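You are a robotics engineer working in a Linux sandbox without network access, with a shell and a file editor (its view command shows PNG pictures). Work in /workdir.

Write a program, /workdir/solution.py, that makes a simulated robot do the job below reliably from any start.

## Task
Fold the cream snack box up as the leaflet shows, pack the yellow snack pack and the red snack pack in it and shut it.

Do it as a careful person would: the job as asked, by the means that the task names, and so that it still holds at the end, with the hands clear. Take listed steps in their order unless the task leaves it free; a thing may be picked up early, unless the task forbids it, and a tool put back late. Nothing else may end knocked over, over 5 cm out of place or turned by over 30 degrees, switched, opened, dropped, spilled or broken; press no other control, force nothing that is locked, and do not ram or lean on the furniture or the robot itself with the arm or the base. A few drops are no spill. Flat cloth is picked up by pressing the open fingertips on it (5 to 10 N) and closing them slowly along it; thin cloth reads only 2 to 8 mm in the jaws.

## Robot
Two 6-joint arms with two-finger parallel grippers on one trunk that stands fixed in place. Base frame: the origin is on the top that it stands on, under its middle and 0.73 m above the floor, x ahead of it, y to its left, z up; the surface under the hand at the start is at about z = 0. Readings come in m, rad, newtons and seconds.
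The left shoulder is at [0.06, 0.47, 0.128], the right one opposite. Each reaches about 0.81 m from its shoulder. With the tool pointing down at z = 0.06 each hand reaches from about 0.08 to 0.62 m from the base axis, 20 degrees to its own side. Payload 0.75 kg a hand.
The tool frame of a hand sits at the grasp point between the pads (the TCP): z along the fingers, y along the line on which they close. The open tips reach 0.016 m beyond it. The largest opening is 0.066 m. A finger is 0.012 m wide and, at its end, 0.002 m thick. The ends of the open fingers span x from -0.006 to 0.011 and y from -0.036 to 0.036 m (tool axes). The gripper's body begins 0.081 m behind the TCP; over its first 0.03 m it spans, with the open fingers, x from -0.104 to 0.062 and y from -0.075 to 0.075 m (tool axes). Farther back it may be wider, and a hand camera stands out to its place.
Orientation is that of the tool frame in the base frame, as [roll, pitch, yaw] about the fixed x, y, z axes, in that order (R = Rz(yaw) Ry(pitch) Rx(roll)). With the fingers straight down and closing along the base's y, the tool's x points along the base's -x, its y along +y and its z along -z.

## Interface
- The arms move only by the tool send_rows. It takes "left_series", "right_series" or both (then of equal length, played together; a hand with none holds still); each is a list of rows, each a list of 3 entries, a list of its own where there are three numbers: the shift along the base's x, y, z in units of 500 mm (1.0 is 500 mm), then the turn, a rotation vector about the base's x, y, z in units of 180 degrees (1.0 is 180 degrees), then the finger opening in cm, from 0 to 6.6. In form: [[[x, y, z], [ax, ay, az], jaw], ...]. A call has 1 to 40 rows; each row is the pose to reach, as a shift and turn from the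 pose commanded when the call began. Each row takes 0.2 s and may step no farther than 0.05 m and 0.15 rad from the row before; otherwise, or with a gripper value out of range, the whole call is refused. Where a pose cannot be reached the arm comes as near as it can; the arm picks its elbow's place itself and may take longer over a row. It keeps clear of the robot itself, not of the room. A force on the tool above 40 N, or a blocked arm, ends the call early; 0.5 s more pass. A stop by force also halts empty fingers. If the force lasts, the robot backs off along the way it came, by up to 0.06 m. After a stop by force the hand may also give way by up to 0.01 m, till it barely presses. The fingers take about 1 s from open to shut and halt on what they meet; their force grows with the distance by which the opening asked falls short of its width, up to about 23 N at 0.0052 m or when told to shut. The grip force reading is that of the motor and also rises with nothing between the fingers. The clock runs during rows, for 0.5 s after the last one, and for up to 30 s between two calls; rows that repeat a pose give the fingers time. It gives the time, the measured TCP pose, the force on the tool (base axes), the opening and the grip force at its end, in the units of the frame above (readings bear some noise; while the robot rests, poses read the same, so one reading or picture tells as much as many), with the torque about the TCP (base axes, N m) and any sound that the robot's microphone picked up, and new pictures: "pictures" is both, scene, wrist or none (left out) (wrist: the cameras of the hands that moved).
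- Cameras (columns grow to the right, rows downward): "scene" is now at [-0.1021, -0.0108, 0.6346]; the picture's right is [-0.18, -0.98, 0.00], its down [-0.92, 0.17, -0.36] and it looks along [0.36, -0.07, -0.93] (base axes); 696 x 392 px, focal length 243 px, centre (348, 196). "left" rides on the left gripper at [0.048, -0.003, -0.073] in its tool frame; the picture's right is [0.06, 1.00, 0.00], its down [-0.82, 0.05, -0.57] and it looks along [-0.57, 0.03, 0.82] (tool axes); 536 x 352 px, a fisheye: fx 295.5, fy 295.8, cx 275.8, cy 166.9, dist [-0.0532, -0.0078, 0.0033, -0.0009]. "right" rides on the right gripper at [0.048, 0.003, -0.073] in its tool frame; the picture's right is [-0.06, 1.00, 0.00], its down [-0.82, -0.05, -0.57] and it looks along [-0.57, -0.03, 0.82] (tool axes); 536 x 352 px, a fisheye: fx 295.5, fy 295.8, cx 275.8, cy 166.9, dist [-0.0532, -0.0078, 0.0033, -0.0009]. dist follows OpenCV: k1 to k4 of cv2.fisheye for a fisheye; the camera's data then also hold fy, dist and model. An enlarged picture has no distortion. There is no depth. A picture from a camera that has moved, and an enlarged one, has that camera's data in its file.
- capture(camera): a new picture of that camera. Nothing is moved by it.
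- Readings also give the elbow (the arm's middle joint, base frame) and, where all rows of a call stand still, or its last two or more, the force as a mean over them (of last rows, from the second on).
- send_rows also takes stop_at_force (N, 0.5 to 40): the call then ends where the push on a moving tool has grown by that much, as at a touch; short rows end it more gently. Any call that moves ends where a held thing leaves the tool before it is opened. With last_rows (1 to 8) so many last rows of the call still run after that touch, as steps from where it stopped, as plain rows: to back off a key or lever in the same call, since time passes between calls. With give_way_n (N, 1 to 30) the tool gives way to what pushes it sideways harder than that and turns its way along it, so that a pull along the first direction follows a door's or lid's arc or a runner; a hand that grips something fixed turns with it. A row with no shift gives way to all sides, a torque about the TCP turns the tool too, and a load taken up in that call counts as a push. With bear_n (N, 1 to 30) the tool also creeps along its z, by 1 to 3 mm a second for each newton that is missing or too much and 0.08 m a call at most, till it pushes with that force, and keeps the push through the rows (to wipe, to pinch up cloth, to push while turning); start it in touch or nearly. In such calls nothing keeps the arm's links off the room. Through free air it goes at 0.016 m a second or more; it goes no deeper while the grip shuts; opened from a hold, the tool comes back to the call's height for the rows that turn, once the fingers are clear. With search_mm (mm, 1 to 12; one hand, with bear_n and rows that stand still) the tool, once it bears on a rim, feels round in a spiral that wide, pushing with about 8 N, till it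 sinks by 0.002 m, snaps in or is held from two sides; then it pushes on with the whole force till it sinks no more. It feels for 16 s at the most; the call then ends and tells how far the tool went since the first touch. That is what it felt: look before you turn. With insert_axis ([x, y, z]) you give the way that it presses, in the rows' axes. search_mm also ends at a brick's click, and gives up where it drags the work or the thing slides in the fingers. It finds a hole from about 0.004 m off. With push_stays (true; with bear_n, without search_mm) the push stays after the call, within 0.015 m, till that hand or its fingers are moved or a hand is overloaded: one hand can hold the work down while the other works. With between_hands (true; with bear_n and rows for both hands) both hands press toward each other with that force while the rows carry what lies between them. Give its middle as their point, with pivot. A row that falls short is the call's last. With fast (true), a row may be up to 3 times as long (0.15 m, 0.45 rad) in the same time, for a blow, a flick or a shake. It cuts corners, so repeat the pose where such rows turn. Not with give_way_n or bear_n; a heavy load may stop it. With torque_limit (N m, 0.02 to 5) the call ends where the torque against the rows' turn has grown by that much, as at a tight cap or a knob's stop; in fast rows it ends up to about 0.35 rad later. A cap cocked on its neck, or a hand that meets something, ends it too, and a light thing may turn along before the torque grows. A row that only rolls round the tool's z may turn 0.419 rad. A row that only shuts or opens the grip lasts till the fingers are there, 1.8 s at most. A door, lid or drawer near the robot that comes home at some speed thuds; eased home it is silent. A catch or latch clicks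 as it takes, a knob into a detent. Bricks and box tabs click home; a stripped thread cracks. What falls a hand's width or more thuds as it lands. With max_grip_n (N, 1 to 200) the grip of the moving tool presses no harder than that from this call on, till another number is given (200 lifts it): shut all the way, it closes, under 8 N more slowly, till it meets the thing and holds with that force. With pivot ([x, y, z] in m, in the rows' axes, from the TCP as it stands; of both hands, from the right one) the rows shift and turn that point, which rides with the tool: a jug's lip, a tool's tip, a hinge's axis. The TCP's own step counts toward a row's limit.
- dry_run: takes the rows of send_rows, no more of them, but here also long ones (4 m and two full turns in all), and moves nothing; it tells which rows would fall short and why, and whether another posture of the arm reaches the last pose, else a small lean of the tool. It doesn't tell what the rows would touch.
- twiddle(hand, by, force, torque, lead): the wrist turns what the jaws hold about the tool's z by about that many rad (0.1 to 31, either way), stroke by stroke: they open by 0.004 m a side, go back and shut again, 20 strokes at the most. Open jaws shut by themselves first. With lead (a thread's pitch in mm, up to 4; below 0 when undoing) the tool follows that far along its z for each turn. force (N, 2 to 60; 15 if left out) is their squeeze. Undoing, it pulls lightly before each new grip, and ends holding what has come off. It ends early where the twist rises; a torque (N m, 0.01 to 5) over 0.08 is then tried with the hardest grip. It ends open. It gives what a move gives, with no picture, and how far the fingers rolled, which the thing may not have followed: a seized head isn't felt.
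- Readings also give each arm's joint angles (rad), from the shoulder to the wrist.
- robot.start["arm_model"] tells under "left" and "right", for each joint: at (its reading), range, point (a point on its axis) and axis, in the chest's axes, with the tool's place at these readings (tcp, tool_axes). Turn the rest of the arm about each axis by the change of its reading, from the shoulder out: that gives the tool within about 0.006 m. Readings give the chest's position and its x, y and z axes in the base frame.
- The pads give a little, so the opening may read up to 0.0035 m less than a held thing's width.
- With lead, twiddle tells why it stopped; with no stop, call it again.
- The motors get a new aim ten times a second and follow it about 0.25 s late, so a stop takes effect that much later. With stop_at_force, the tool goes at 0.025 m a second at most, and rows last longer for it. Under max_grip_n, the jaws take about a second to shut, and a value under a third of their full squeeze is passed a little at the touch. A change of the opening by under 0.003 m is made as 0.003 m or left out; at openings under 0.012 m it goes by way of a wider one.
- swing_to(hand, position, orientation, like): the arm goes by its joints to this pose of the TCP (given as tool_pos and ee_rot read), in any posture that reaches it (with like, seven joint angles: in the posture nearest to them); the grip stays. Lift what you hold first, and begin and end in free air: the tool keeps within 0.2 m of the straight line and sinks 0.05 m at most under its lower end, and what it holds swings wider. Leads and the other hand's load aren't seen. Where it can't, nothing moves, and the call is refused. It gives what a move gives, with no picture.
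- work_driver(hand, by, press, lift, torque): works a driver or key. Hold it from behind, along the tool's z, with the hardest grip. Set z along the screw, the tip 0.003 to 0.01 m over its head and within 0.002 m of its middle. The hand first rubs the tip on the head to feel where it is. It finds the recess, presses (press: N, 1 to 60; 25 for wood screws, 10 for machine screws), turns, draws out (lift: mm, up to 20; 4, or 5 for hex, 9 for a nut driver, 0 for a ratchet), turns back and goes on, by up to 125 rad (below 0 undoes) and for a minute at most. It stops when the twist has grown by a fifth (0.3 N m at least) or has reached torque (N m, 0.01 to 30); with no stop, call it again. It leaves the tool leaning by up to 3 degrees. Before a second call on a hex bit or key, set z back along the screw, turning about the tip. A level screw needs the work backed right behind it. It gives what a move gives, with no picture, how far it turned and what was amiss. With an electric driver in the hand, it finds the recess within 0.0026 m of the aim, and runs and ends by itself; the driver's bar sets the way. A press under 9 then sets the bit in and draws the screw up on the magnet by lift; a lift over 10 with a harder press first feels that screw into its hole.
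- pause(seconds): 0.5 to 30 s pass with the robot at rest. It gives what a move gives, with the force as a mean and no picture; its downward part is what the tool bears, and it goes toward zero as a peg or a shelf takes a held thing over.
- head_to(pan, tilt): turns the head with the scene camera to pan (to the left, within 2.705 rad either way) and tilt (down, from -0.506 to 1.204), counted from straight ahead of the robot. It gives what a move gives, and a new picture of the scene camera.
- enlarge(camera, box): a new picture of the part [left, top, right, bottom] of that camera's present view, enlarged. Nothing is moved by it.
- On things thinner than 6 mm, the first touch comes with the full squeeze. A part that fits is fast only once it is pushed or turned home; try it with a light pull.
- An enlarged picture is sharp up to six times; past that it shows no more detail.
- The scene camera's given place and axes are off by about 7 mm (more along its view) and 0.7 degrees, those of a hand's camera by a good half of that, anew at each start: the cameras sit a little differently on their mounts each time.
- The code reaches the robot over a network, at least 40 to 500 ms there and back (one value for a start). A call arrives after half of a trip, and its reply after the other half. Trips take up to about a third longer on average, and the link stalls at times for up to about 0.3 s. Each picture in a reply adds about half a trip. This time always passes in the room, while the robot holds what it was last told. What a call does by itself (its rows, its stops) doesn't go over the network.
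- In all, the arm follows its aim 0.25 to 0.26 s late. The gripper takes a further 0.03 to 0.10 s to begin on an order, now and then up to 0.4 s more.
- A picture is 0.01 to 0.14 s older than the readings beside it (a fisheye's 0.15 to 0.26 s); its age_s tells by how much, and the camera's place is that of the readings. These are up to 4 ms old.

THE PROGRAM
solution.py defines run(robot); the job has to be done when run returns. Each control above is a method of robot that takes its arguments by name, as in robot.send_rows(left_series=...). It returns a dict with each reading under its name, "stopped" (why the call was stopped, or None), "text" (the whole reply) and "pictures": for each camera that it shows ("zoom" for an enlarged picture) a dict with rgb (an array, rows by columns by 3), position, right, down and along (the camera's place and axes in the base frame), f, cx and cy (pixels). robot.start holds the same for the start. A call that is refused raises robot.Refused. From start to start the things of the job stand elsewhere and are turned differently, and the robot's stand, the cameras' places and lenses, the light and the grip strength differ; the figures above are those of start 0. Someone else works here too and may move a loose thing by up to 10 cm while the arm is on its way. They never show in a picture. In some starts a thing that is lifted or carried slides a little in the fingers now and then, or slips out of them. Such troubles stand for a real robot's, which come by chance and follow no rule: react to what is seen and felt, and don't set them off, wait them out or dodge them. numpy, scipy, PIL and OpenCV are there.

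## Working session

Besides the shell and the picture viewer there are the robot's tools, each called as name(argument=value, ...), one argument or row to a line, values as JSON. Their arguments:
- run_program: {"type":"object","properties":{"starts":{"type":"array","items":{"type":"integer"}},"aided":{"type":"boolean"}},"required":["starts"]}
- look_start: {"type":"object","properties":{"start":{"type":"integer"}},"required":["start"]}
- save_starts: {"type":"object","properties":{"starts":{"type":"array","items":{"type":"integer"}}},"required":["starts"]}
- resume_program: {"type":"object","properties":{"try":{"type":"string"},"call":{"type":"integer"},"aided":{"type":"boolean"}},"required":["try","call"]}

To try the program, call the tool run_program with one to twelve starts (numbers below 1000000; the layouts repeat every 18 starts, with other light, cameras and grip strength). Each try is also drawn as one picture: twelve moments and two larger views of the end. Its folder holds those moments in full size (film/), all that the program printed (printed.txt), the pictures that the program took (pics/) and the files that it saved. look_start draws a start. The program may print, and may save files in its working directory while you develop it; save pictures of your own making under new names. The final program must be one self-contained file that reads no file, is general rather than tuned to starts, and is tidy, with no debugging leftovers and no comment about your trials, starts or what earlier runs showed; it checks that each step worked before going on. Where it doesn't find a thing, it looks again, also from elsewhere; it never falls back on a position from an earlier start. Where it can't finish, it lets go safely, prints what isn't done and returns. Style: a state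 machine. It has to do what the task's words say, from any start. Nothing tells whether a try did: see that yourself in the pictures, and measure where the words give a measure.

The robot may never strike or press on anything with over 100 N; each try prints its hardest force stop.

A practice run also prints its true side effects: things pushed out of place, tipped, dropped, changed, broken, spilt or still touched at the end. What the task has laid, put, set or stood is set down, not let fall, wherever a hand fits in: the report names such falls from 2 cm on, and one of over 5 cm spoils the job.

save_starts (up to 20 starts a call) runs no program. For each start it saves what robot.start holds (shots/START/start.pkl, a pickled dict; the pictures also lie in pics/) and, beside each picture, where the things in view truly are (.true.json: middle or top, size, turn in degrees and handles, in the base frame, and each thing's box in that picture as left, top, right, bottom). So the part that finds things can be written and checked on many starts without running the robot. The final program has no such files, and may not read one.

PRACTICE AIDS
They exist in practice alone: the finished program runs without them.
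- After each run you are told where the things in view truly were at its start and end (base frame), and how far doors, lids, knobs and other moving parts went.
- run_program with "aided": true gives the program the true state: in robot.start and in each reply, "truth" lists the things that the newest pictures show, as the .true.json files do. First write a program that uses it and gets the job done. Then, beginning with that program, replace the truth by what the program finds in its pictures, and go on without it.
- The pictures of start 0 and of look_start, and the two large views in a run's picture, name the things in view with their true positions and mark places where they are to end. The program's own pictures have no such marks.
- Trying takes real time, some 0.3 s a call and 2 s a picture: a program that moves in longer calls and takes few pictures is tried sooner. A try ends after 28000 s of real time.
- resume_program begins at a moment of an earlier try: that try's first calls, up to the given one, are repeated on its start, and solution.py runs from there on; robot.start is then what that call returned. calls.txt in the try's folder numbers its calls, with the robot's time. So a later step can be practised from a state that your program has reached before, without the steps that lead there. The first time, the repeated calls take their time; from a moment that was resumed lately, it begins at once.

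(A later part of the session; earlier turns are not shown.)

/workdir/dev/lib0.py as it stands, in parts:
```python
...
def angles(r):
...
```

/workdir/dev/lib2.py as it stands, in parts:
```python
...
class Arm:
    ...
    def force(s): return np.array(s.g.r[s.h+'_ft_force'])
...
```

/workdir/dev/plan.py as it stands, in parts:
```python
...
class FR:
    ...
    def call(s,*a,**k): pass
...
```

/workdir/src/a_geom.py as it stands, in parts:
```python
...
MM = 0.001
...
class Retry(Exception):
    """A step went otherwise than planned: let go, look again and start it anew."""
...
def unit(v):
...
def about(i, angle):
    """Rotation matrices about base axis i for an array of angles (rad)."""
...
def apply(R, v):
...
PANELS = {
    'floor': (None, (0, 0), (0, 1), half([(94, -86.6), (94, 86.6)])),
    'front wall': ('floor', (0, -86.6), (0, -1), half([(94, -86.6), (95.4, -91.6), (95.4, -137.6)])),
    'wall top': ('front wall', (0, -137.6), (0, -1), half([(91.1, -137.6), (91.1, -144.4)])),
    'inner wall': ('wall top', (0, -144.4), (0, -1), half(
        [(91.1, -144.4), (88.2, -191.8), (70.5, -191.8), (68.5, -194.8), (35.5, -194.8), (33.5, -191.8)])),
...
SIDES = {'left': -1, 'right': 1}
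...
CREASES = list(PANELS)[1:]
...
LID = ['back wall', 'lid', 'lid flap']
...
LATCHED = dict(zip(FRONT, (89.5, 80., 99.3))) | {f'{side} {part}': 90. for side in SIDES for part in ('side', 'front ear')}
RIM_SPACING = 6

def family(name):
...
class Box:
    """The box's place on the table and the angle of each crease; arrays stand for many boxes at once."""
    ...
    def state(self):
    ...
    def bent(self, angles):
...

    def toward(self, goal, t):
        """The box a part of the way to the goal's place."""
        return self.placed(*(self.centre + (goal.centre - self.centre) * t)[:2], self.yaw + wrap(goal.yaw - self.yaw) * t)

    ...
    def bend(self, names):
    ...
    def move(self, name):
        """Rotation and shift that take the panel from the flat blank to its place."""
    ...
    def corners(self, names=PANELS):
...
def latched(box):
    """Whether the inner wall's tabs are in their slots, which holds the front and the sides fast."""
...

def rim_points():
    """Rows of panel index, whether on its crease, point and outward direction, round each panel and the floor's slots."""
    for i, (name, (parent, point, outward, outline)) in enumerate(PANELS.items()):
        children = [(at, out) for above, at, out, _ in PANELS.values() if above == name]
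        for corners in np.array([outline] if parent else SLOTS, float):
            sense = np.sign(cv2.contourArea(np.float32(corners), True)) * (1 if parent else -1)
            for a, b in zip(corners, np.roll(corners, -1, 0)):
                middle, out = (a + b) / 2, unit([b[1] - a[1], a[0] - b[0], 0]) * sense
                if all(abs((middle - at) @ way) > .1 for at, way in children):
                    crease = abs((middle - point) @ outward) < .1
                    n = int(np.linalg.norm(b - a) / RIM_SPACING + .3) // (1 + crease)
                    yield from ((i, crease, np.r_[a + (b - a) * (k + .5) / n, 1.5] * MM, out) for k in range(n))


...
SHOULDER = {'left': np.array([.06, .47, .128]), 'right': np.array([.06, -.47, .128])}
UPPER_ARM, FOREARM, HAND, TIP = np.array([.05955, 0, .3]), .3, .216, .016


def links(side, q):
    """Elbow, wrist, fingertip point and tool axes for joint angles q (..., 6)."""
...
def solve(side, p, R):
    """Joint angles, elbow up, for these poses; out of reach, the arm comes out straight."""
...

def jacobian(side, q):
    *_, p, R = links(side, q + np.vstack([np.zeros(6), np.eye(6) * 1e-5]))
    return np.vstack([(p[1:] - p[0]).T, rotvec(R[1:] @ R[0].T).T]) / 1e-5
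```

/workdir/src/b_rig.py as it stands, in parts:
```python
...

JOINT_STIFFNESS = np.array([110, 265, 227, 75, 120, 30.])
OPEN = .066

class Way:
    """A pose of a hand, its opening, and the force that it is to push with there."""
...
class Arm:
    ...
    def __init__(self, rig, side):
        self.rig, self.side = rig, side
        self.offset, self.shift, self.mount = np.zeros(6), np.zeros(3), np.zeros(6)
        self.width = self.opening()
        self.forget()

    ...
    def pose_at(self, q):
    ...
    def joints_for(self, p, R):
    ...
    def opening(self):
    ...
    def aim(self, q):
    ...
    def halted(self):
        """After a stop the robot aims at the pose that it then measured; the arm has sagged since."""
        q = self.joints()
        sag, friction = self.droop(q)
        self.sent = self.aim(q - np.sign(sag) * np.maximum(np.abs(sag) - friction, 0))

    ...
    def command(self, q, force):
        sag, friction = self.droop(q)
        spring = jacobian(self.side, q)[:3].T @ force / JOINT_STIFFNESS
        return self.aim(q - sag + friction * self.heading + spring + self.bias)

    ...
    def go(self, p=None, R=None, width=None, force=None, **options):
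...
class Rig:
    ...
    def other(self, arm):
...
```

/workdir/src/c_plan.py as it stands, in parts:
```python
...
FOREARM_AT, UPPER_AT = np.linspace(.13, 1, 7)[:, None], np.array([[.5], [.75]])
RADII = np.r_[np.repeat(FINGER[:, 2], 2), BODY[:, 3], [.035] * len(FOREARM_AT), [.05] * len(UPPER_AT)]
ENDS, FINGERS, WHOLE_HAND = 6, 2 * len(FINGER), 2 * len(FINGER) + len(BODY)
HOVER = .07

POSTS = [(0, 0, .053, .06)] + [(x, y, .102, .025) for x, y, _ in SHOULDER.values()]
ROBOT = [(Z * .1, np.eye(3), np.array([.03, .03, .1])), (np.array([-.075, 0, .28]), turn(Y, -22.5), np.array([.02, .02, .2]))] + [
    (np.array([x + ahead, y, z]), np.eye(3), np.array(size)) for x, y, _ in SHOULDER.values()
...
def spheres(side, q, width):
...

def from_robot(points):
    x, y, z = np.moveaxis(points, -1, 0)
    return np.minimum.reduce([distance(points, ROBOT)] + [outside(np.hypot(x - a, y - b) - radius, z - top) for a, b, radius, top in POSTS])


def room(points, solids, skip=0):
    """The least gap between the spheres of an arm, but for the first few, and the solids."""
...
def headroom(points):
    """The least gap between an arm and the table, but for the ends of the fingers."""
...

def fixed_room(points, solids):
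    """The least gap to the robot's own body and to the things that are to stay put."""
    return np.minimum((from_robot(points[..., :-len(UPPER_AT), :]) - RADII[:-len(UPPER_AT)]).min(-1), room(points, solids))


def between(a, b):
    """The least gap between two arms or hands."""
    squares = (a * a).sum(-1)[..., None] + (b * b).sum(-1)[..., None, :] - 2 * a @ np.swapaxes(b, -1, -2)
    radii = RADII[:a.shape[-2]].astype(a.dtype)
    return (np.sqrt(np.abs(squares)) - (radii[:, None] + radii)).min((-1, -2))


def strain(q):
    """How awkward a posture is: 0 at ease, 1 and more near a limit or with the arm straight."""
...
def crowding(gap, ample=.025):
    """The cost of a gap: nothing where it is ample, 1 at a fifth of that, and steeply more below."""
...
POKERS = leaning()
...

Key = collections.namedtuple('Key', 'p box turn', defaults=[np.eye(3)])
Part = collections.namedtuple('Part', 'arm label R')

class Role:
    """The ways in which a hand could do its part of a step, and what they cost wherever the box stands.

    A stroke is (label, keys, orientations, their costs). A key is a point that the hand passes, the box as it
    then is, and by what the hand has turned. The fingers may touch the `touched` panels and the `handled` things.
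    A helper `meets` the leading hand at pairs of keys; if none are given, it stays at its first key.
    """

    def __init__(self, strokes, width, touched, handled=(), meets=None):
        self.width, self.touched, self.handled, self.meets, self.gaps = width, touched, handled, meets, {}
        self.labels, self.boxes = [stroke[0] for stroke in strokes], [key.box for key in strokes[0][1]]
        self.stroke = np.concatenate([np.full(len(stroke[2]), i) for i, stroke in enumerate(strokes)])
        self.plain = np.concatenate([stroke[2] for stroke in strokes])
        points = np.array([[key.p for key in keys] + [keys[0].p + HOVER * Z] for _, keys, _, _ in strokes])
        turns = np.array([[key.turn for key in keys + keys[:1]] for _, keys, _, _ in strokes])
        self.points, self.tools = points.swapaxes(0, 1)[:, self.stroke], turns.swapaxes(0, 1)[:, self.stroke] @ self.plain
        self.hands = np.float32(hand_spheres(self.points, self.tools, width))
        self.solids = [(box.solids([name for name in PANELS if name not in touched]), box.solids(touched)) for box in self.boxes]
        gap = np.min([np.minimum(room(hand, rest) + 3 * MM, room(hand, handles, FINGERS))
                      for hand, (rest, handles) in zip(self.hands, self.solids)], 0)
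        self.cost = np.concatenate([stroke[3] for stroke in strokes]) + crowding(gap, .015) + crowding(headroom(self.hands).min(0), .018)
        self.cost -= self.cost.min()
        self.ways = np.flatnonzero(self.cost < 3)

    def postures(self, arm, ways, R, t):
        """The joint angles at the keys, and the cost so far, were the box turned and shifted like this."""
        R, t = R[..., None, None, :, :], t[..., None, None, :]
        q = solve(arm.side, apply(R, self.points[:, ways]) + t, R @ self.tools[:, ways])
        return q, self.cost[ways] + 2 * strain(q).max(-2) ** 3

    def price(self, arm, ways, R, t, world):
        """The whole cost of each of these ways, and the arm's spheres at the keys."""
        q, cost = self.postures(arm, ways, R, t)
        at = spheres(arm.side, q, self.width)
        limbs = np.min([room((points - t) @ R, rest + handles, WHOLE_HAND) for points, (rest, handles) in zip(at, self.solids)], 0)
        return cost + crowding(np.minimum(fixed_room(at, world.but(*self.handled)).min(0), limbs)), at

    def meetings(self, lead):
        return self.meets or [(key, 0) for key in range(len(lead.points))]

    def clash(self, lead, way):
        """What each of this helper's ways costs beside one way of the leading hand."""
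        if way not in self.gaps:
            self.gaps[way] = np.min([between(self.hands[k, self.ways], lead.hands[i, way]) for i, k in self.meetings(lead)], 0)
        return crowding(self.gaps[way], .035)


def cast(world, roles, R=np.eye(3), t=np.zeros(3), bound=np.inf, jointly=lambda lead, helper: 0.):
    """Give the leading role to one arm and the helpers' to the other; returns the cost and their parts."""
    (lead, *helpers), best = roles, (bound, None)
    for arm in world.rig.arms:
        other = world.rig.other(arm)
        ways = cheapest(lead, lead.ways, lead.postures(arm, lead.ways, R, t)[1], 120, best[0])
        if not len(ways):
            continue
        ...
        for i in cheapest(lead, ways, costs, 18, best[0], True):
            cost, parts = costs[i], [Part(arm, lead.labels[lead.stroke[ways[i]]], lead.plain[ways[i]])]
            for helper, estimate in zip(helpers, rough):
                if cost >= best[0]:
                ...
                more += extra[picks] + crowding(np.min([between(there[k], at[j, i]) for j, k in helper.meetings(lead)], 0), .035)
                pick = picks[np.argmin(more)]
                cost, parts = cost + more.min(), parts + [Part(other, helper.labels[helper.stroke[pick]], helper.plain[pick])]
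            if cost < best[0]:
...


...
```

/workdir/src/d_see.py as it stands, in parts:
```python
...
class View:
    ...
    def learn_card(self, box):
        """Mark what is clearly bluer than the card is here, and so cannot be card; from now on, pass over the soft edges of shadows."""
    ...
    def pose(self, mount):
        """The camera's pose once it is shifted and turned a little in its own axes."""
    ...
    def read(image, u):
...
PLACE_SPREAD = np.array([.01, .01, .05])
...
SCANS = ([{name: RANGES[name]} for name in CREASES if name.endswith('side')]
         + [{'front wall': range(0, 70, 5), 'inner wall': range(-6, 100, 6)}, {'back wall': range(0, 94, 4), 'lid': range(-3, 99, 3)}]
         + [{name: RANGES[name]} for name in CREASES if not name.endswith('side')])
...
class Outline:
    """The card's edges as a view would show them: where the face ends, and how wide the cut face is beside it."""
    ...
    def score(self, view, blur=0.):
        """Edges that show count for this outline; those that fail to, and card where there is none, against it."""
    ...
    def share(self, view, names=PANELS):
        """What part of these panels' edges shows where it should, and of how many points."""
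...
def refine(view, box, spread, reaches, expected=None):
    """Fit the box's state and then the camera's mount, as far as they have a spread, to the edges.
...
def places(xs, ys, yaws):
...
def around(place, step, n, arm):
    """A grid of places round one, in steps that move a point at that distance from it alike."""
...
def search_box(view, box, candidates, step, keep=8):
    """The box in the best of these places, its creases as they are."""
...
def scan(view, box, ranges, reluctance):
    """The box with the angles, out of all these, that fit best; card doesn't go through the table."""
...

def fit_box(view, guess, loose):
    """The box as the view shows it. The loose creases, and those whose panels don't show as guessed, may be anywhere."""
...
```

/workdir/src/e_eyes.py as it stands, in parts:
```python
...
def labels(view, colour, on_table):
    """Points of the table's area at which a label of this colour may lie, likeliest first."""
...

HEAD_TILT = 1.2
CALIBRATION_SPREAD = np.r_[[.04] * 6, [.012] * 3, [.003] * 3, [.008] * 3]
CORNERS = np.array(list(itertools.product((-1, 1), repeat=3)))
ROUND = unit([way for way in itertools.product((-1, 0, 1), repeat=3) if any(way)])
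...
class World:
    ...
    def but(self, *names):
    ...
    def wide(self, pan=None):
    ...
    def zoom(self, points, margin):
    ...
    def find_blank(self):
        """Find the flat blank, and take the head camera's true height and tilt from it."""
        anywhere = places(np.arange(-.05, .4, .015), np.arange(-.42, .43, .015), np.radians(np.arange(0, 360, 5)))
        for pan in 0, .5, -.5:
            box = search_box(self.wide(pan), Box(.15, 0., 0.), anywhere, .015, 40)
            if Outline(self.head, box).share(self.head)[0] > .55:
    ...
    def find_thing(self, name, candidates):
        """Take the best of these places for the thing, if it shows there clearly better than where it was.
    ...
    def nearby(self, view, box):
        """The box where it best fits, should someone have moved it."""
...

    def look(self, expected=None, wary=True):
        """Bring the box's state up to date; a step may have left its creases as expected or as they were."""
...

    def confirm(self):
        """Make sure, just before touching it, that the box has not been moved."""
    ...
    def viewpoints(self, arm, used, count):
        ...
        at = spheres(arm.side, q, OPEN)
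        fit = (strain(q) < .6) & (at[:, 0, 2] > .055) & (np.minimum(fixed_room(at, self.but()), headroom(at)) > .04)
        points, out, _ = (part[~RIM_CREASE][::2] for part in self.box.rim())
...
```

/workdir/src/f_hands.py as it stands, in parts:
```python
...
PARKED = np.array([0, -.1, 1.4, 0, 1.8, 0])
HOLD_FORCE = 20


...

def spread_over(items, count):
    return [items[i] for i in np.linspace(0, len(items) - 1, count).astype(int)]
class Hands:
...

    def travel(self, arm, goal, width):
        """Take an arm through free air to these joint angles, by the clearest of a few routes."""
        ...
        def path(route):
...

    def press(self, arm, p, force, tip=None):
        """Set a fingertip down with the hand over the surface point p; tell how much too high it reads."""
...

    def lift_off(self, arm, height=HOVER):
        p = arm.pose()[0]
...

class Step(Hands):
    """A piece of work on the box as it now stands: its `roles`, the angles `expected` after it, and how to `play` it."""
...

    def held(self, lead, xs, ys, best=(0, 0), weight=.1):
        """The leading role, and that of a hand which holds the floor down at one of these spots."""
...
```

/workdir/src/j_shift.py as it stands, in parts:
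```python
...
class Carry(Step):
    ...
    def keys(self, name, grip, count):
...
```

```bash
cd /workdir && cp -r src old/src_ctx7
python - <<'E'
def sub(p,*pairs):
    s=open(p).read()
    for a,b in zip(pairs[::2],pairs[1::2]):
        if isinstance(a,tuple):
            i=s.index(a[0]);j=s.index(a[1],i) if a[1] else len(s);s=s[:i]+b+s[j:]
        else:
            assert s.count(a)==1,(p,a,s.count(a));s=s.replace(a,b)
    open(p,'w').write(s)
open('dev/sub.py','w').write('''def sub(p,*pairs):
    s=open(p).read()
    for a,b in zip(pairs[::2],pairs[1::2]):
        if isinstance(a,tuple):
            i=s.index(a[0]);j=s.index(a[1],i) if a[1] else len(s);s=s[:i]+b+s[j:]
        else:
            assert s.count(a)==1,(p,a,s.count(a));s=s.replace(a,b)
    open(p,'w').write(s)
''')
sub('src/a_geom.py',
"RIM_SPACING = 6","""CLOSED = {'back wall': 88.5, 'lid flap': 88.} | {f'{side} {part}': 89. for side in SIDES for part in ('lid wing', 'back ear')}
RIM_SPACING = 6""",
'''    def toward(self, goal, t):''','''    def tipped(self, angle):
        """The box with its tray tipped up about the back crease while the back wall stays as it lies."""
        box = self.bent({'back wall': self.angles['back wall'] + angle})
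        (R, t), (Q, s) = self.move('back wall'), box.move('back wall')
        box._moves = {'floor': (R @ Q.T @ self.R, t + R @ Q.T @ (self.centre - s))}
        return box

    def toward(self, goal, t):''',
'''def rim_points():''','''def closed(box):
    """Whether the lid is so far down that the wings and the flap are inside."""
    return box.bend(LID[:2]) > 165


def held_angles(box):
    """The angles that the box's own build keeps as they are."""
    return (LATCHED if latched(box) else {}) | (CLOSED if closed(box) else {})


def rim_points():''',
("def jacobian(",None),'''def spring(side, q, force):
    """By how much the joints give when the fingertips push with this force."""
    elbow, wrist, tip, R = links(side, q)
    pitch, roll = about(2, q[..., 0])[..., 1], unit(wrist - elbow)
    joints = ((Z, SHOULDER[side]), (pitch, SHOULDER[side]), (pitch, elbow), (roll, wrist),
              (apply(R, about(2, -q[..., 5])[..., 1]), wrist), (R[..., 2], wrist))
    return np.stack([(axis * np.cross(tip - at, force)).sum(-1) for axis, at in joints], -1) / JOINT_STIFFNESS
''',
"UPPER_ARM, FOREARM, HAND, TIP = np.array([.05955, 0, .3]), .3, .216, .016\n","UPPER_ARM, FOREARM, HAND, TIP = np.array([.05955, 0, .3]), .3, .216, .016\nJOINT_STIFFNESS = np.array([110, 265, 227, 75, 120, 30.])\n")
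sub('src/b_rig.py',
"JOINT_STIFFNESS = np.array([110, 265, 227, 75, 120, 30.])\n","",
'''        spring = jacobian(self.side, q)[:3].T @ force / JOINT_STIFFNESS
        return self.aim(q - sag + friction * self.heading + spring + self.bias)''','''        return self.aim(q - sag + friction * self.heading + spring(self.side, q, force) + self.bias)''',
'''        self.width = self.opening()
''','''        self.width, self.tried = self.opening(), []
''',
'''        self.sent = self.aim(q - np.sign(sag) * np.maximum(np.abs(sag) - friction, 0))''','''        self.sent, self.unsure = self.aim(q - np.sign(sag) * np.maximum(np.abs(sag) - friction, 0)), True''')
sub('src/c_plan.py',
"POSTS = [(0, 0, .053, .06)] + [(x, y, .102, .025) for x, y, _ in SHOULDER.values()]\n",
"""POSTS = [(0, 0, .053, .06)] + [(x, y, .102, .025) for x, y, _ in SHOULDER.values()]  # x, y, radius, top
GUARDED = POSTS[:1] + [(x, y, .112, .125) for x, y, _ in SHOULDER.values()]  # what the robot itself keeps its arms out of
""",
"def from_robot(points):","def from_robot(points, posts=POSTS):",
"for a, b, radius, top in POSTS])","for a, b, radius, top in posts])",
("def fixed_room(","def between("),'''def own_room(points):
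    """The least gap between an arm and the robot's own body."""
    return (from_robot(points[..., :-len(UPPER_AT), :], GUARDED) - RADII[:-len(UPPER_AT)]).min(-1)


''',
"Key = collections.namedtuple('Key', 'p box turn', defaults=[np.eye(3)])\nPart = collections.namedtuple('Part', 'arm label R')",
"Key = collections.namedtuple('Key', 'p box turn force', defaults=[np.eye(3), np.zeros(3)])\nPart = collections.namedtuple('Part', 'arm label R')\nGIVE = np.array([1.4, 1.4, .4]) * MM  # roughly how far a hand gives for each newton",
'''    then is, and by what the hand has turned. The fingers may touch the `touched` panels and the `handled` things.
''','''    then is, by what the hand has turned and how it pushes. The fingers may touch the `touched` panels and `handled` things.
''',
("        points = np.array([[key.p for key in keys]","        self.hands = np.float32("),'''        paths = [keys + [Key(keys[0].p + HOVER * Z, None, keys[0].turn)] for _, keys, _, _ in strokes]
        self.points, turns, self.forces = (np.array([[getattr(key, field) for key in path] for path in paths]).swapaxes(0, 1)[:, self.stroke]
                                           for field in ('p', 'turn', 'force'))
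        self.tools = turns @ self.plain
''',
("    def postures(","    def meetings("),'''    def postures(self, arm, ways, R, t):
        """The joint angles at the keys, and the cost so far, were the box turned and shifted like this."""
        q = solve(arm.side, self.points[:, ways] @ R.T + t - arm.shift, R @ self.tools[:, ways])
        again = sum(.6 * np.exp(-((q[0] - tried) ** 2).sum(-1) / .1) for tried in arm.tried)
        return q, self.cost[ways] + 2 * strain(q).max(0) ** 3 + again

    def price(self, arm, ways, R, t, world):
        """The whole cost of each of these ways, and the arm's spheres as they are commanded at the keys."""
        q, cost = self.postures(arm, ways, R, t)
        at = spheres(arm.side, q, self.width) + arm.shift
        aimed = spheres(arm.side, q - arm.offset + spring(arm.side, q, self.forces[:, ways] @ R.T), self.width)
        gaps = [room((points - t) @ R, rest + handles, WHOLE_HAND) for points, (rest, handles) in zip(at, self.solids)]
        return cost + crowding(np.min([*gaps, *room(at, world.but(*self.handled)), *own_room(aimed)], 0)), aimed

    def aims(self, key, ways):
        return self.hands[key, ways] + np.float32(self.forces[key, ways] * GIVE)[..., None, :]

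''',
"between(self.hands[k, self.ways], lead.hands[i, way])","between(self.aims(k, self.ways), lead.aims(i, way))",
"Part = collections.namedtuple('Part', 'arm label R')","Part = collections.namedtuple('Part', 'arm label R q')",
'''            cost, parts = costs[i], [Part(arm, lead.labels[lead.stroke[ways[i]]], lead.plain[ways[i]])]''','''            cost, parts = costs[i], [lead.part(arm, ways[i], R, t)]''',
'''                pick = picks[np.argmin(more)]
                cost, parts = cost + more.min(), parts + [Part(other, helper.labels[helper.stroke[pick]], helper.plain[pick])]''','''                cost, parts = cost + more.min(), parts + [helper.part(other, picks[np.argmin(more)], R, t)]''',
'''    def meetings(self, lead):''','''    def part(self, arm, way, R, t):
        return Part(arm, self.labels[self.stroke[way]], self.plain[way], self.postures(arm, [way], R, t)[0][0, 0])

    def meetings(self, lead):''')
sub('src/d_see.py',
("def fit_box(",None),'''def fit_box(view, guess, loose, held=None):
    """The box as the view shows it. The loose creases, and those whose panels don't show as guessed, may be anywhere."""
    held = held or held_angles(guess)
    guess = guess.bent({name: 0. for name in CREASES if abs(guess.angles[name]) < 3} | held)
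    box = search_box(view, guess, around(guess.state()[:3], 5 * MM, 4, .15), 5 * MM, 2)
    spread = [0. if name in held else 8. if name in loose else 2. if guess.angles[name] else .5 for name in CREASES]
    spread = np.r_[PLACE_SPREAD, spread, np.zeros(6)]
    box, _ = refine(view, box, spread, (6, 4, 3))
    for _ in range(2):
        outline, before = Outline(view, box), box
        unclear = [name for name in CREASES for share, points in [outline.share(view, [name])] if share < .55 and points > 4]
        for ranges in SCANS:
            if set(ranges) & {*loose, *unclear} and not set(ranges) & set(held):
                box = scan(view, box, ranges, 2 if set(ranges) & set(loose) else 5)
        box, _ = refine(view, box, spread, (4, 3, 2))
        if np.abs(box.state() - before.state()).max() < 1.5:
            break
    return box
''')
sub('src/e_eyes.py',
"HEAD_TILT = 1.2\n","HEAD_TILT = 1.2\nANYWHERE = places(np.arange(-.05, .4, .015), np.arange(-.42, .43, .015), np.radians(np.arange(0, 360, 5)))\n",
"        anywhere = places(np.arange(-.05, .4, .015), np.arange(-.42, .43, .015), np.radians(np.arange(0, 360, 5)))\n","",
"Box(.15, 0., 0.), anywhere,","Box(.15, 0., 0.), ANYWHERE,",
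"(np.minimum(fixed_room(at, self.but()), headroom(at)) > .04)","(np.min([own_room(at), room(at, self.but()), headroom(at)], 0) > .04)",
("    def look(self","    def confirm("),'''    def look(self, expected=None):
        """Bring the box's state up to date; a step may have left its creases as expected or as they were."""
        guesses, loose = [self.box] + ([self.box.bent(expected)] if expected else []), expected or {}
        shown = ['floor'] + [name for name in CREASES if self.box.corners([name])[:, 2].max() > .01] + [
            name for crease in loose for name in family(crease)]
        self.wide()
        for attempt, enough in enumerate((.72, .68, .64, .6)):
            view = self.zoom(np.vstack([box.corners(PANELS if attempt else shown) for box in guesses]), .03)
            view.learn_card(guesses[0])
            box = max((fit_box(view, guess, loose) for guess in guesses), key=lambda box: Outline(view, box).score(view))
            if Outline(view, box).share(view)[0] > enough:
                break
            guesses = [search_box(self.head, guess, ANYWHERE, .015, 40) if attempt == 1 else self.nearby(self.head, guess) for guess in guesses]
            loose = CREASES if attempt else loose
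        else:
            raise Retry('the box is not to be made out')
        self.box = box
        for name, place in list(self.spots.items()):
            self.find_thing(name, around(place, .012, 9, .2))

    def follow(self, guess, loose):
        """Bring the box's place and a few creases up to date while the hands are at it."""
        self.wide()
        view = self.zoom(guess.corners(), .04)
        view.learn_card(guess)
        box = fit_box(view, guess, loose, {name: angle for name, angle in guess.angles.items() if name not in loose})
        self.box = box if Outline(view, box).share(view)[0] > .6 else guess

''')
sub('src/f_hands.py',
("    def travel(self","    def press("),'''    def route(self, arm, goal, width, beside):
        """The joint angles along the clearest of a few routes through free air, past the other arm's spheres."""
        start, solids = arm.joints_for(arm.p, arm.R), self.world.but() + (self.world.box.solids() if self.world.box else [])

        def raised(q, by):
            return q - np.array([0, 1, -.3, 0, -.3, 0]) * by

        def cost(path):
            at = arm_spheres(arm, path, max(width, arm.width))
            gaps = [own_room(at), room(at, solids), headroom(at), *(between(at, other) for other in beside)]
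            return (crowding(np.min(gaps, 0), .05) + .015).sum()

        routes = [[start, raised(start, a), raised(goal, b), goal] for a, b in itertools.product((0, .25, .5), repeat=2)]
        routes += [[start, raised(start, a), np.r_[waist, PARKED[1:]], raised(goal, b), goal]
                   for a, b, waist in itertools.product((0, .25), (0, .25), (start[0], goal[0]))]
        return min((np.vstack([np.linspace(a, b, int(np.ceil(np.abs((b - a) / JOINT_STEP).max())) + 1)[1:] for a, b in zip(route, route[1:])]
                              + [goal]) for route in routes), key=cost)

    def travel(self, goals):
        """Take arms to their joint angles and openings; together, unless they would come too near each other."""
        ends = {arm: [arm_spheres(arm, q, width) for q, width in [(arm.joints(), arm.width)] + [goals[arm]] * 1] if arm in goals
                else [arm_spheres(arm, arm.joints(), arm.width)] for arm in self.rig.arms}
        paths = {arm: self.route(arm, *goal, ends[self.rig.other(arm)]) for arm, goal in goals.items()}
        turns = [[arm] for arm in paths]
        if len(paths) == 2:
            times = np.arange(max(map(len, paths.values())))
            gaps = between(*(arm_spheres(arm, path[np.minimum(times, len(path) - 1)], OPEN) for arm, path in paths.items()))
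            turns = [list(paths)] if gaps.min() > min(.05, gaps[0], gaps[-1]) - 4 * MM else turns
        for arms in turns:
            for arm in arms:
                arm.bias = np.zeros(6)
            self.rig.move({arm: [Way(*arm.pose_at(q), goals[arm][1], np.zeros(3)) for q in paths[arm]] for arm in arms}, step=None)

    def hover(self, ways, height=HOVER):
        """Bring each hand over its way."""
        self.travel({arm: (arm.joints_for(way.p + Z * height, way.R), way.width or 0.) for arm, way in ways.items()})

    def park(self):
        """Put the arms out of the head camera's way; after a stop, tell the robot anew where they are to be."""
        self.travel({arm: (PARKED, arm.width) for arm in self.rig.arms if np.abs(arm.joints_for(arm.p, arm.R) - PARKED).max() > 1e-4})
        for arm in self.rig.arms:
            if arm.unsure:
                p, R = arm.sent
                self.rig.call('swing_to', hand=arm.side, position=p.tolist(), orientation=Rotation.from_matrix(R).as_euler('xyz').tolist())
                arm.unsure = False

''',
("    def lift_off(","class Step("),'''    def lift_off(self, *arms):
        ways = {}
        for arm in arms:
            p, height, arm.bias = arm.pose()[0], HOVER, np.zeros(6)
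            while height > .01 and strain(arm.joints_for(p + Z * height, arm.R)) > .9:
                height -= .01
            ways[arm] = [Way(p + Z * 3 * MM, force=np.zeros(3)), Way(p + Z * height)]
        if ways:
            self.rig.move(ways)

    def leave(self, *arms):
        self.lift_off(*arms)
        self.park()

    def withdraw(self):
        """Let go of whatever the hands are at, draw them back and park them."""
        low = [arm for arm in self.rig.arms if arm.pose()[0][2] < .22]
        for arm in low:
            arm.go(arm.pose()[0], force=np.zeros(3))
        for arm in low:
            arm.go(width=min(OPEN, arm.opening() + .016) if arm.opening() > MM else 0., max_grip_n=200)
            arm.go(arm.p + Z * 4 * MM)
            arm.go(arm.p + unit(Z - arm.R[:, 2]) * .03)
        self.leave(*low)


''',
"HOLD_FORCE = 20\n","JOINT_STEP = np.array([.1, .09, .1, .14, .14, .14])\nHOLD_FORCE = 20\n",
"def spread_over(","""def arm_spheres(arm, readings, width):
    return spheres(arm.side, readings + arm.offset, width) + arm.shift


def spread_over(""",
("    def held(self",None),'''    def held(self, lead, xs, ys, best=(0, 0), weight=.1, push=np.zeros(3), panel='floor'):
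        """The leading role, and that of a hand which holds a flat panel down at one of these spots, and pushes along it."""
        tools, costs = POKERS
        strokes = [((x, y), [Key(self.box.at(x, y, 3), box, force=push - Z * HOLD_FORCE) for box in lead.boxes], tools,
                    costs + weight * np.hypot(x - best[0], y - best[1]) / 50) for x in xs for y in ys]
        return lead, Role(strokes, 0., [panel])

    def take_up(self, hold, pusher, start):
        """Bring both hands over their places and hold the box down."""
        spot = self.box.at(*hold.label, 3)
        self.hover({hold.arm: Way(spot, hold.R), pusher: start})
        self.world.confirm()
        self.press(hold.arm, spot, HOLD_FORCE)
''',
'''        ends = {arm: [arm_spheres(arm, q, width) for q, width in [(arm.joints(), arm.width)] + [goals[arm]] * 1] if arm in goals
                else [arm_spheres(arm, arm.joints(), arm.width)] for arm in self.rig.arms}
''','''        ends = {arm: [arm_spheres(arm, *end) for end in ((arm.joints(), arm.width), goals.get(arm)) if end] for arm in self.rig.arms}
''')
E
cat dev/plan.py
```

```text
# offline: plan the whole job on a layout with expected outcomes
import glob,json,sys,time,pickle
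exec(''.join(open(f).read() for f in sorted(glob.glob('src/[a-y]_*.py'))))
np.set_printoptions(precision=1,suppress=True,linewidth=200)
SHORT={'left side':'LS','right side':'RS','left front ear':'LF','right front ear':'RF','left back ear':'LB','right back ear':'RB','front wall':'F','wall top':'T','inner wall':'I','back wall':'B','lid':'L','lid flap':'P','left lid wing':'LW','right lid wing':'RW','left side again':'LS2','right side again':'RS2'}
def truth(n):
    T={}
    for f in glob.glob(f'shots/{n}/pics/*.true.json'):
        d=json.load(open(f));d=d if isinstance(d,list) else d.get('things',d)
        for t in d: T[t['name']]=t
    for f in glob.glob(f'runs/074_start{n}/data.pkl'): T.update(pickle.load(open(f,'rb'))['T'])
    return T
class FA:
    def __init__(s,side): s.side=side
class FR:
    def __init__(s): s.left,s.right=s.arms=FA('left'),FA('right')
    other=Rig.other
    def call(s,*a,**k): pass
EDGE={5:.329,8:.397,14:.339}
def world_of(n):
    T=truth(n);w=World(FR());b=T['cream snack box'];w.box=Box(*b['centre'][:2],np.radians(b['yaw']));w.things={}
    for k,nm in(('box leaflet','leaflet'),('small board','board')):
        if k in T: w.things[nm]=solids_of(nm,np.r_[T[k]['centre'][:2],np.radians(T[k]['yaw'])])
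    for c in COLOURS:
        t=T.get(c+' snack pack') or T['small board'];w.things[c]=[(np.r_[t['centre'][:2],.02],about(2,np.radians(t['yaw'])),PACK/2)]
    if n in EDGE: w.edges.append((X,EDGE[n]))
    w.find_pack=lambda c:None;w.look=lambda *a,**k:None
    return w
def fake(s,*parts):
    w=s.world
    if hasattr(s,'goal'):
        for c in w.packed(): p,R,z=w.things[c][0];Q=s.goal.R@w.box.R.T;w.things[c]=[(s.goal.centre+Q@(p-w.box.centre),Q@R,z)]
        w.box=s.goal
    elif isinstance(s,Pack): w.things[s.colour]=[(w.box.at(parts[0].label[0],10,14),w.box.R,PACK/2)]
    else:
        e=dict(s.expected)
        if isinstance(s,Ear): n=s.name.split()[0]+' side';e[n]=w.box.angles[n]-3
        w.box=w.box.bent(e)
for c in Lift,Raise,Ear,Roll,Twist,Crimp,Pack,Shut,PressShut,Drag,Carry: c.play=fake
def told(s,name,step,cost,parts,shift):
    if shift: g=shift[0].goal;print('[%.1f>%d,%d,%d]'%(cost,*g.centre[:2]*1e3,np.degrees(g.yaw)),end=' ',flush=True)
    else: print('%s%s%s%.1f'%(type(step).__name__[:2],SHORT.get(name,name[0]),parts[0].arm.side[0] if parts else '?',cost),end=' ',flush=True)
Job.told=told
if __name__=='__main__':
  for n in map(int,sys.argv[1:]):
    w=world_of(n);j=Job(w);j.state='sides';t=time.time();print(n,'%d,%d,%d'%(*w.box.centre[:2]*1e3,np.degrees(w.box.yaw)),end=': ')
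    try: j.run()
    except GiveUp as e: print('GIVEUP',e,end=' ')
    print('%.0fs'%(time.time()-t))
```

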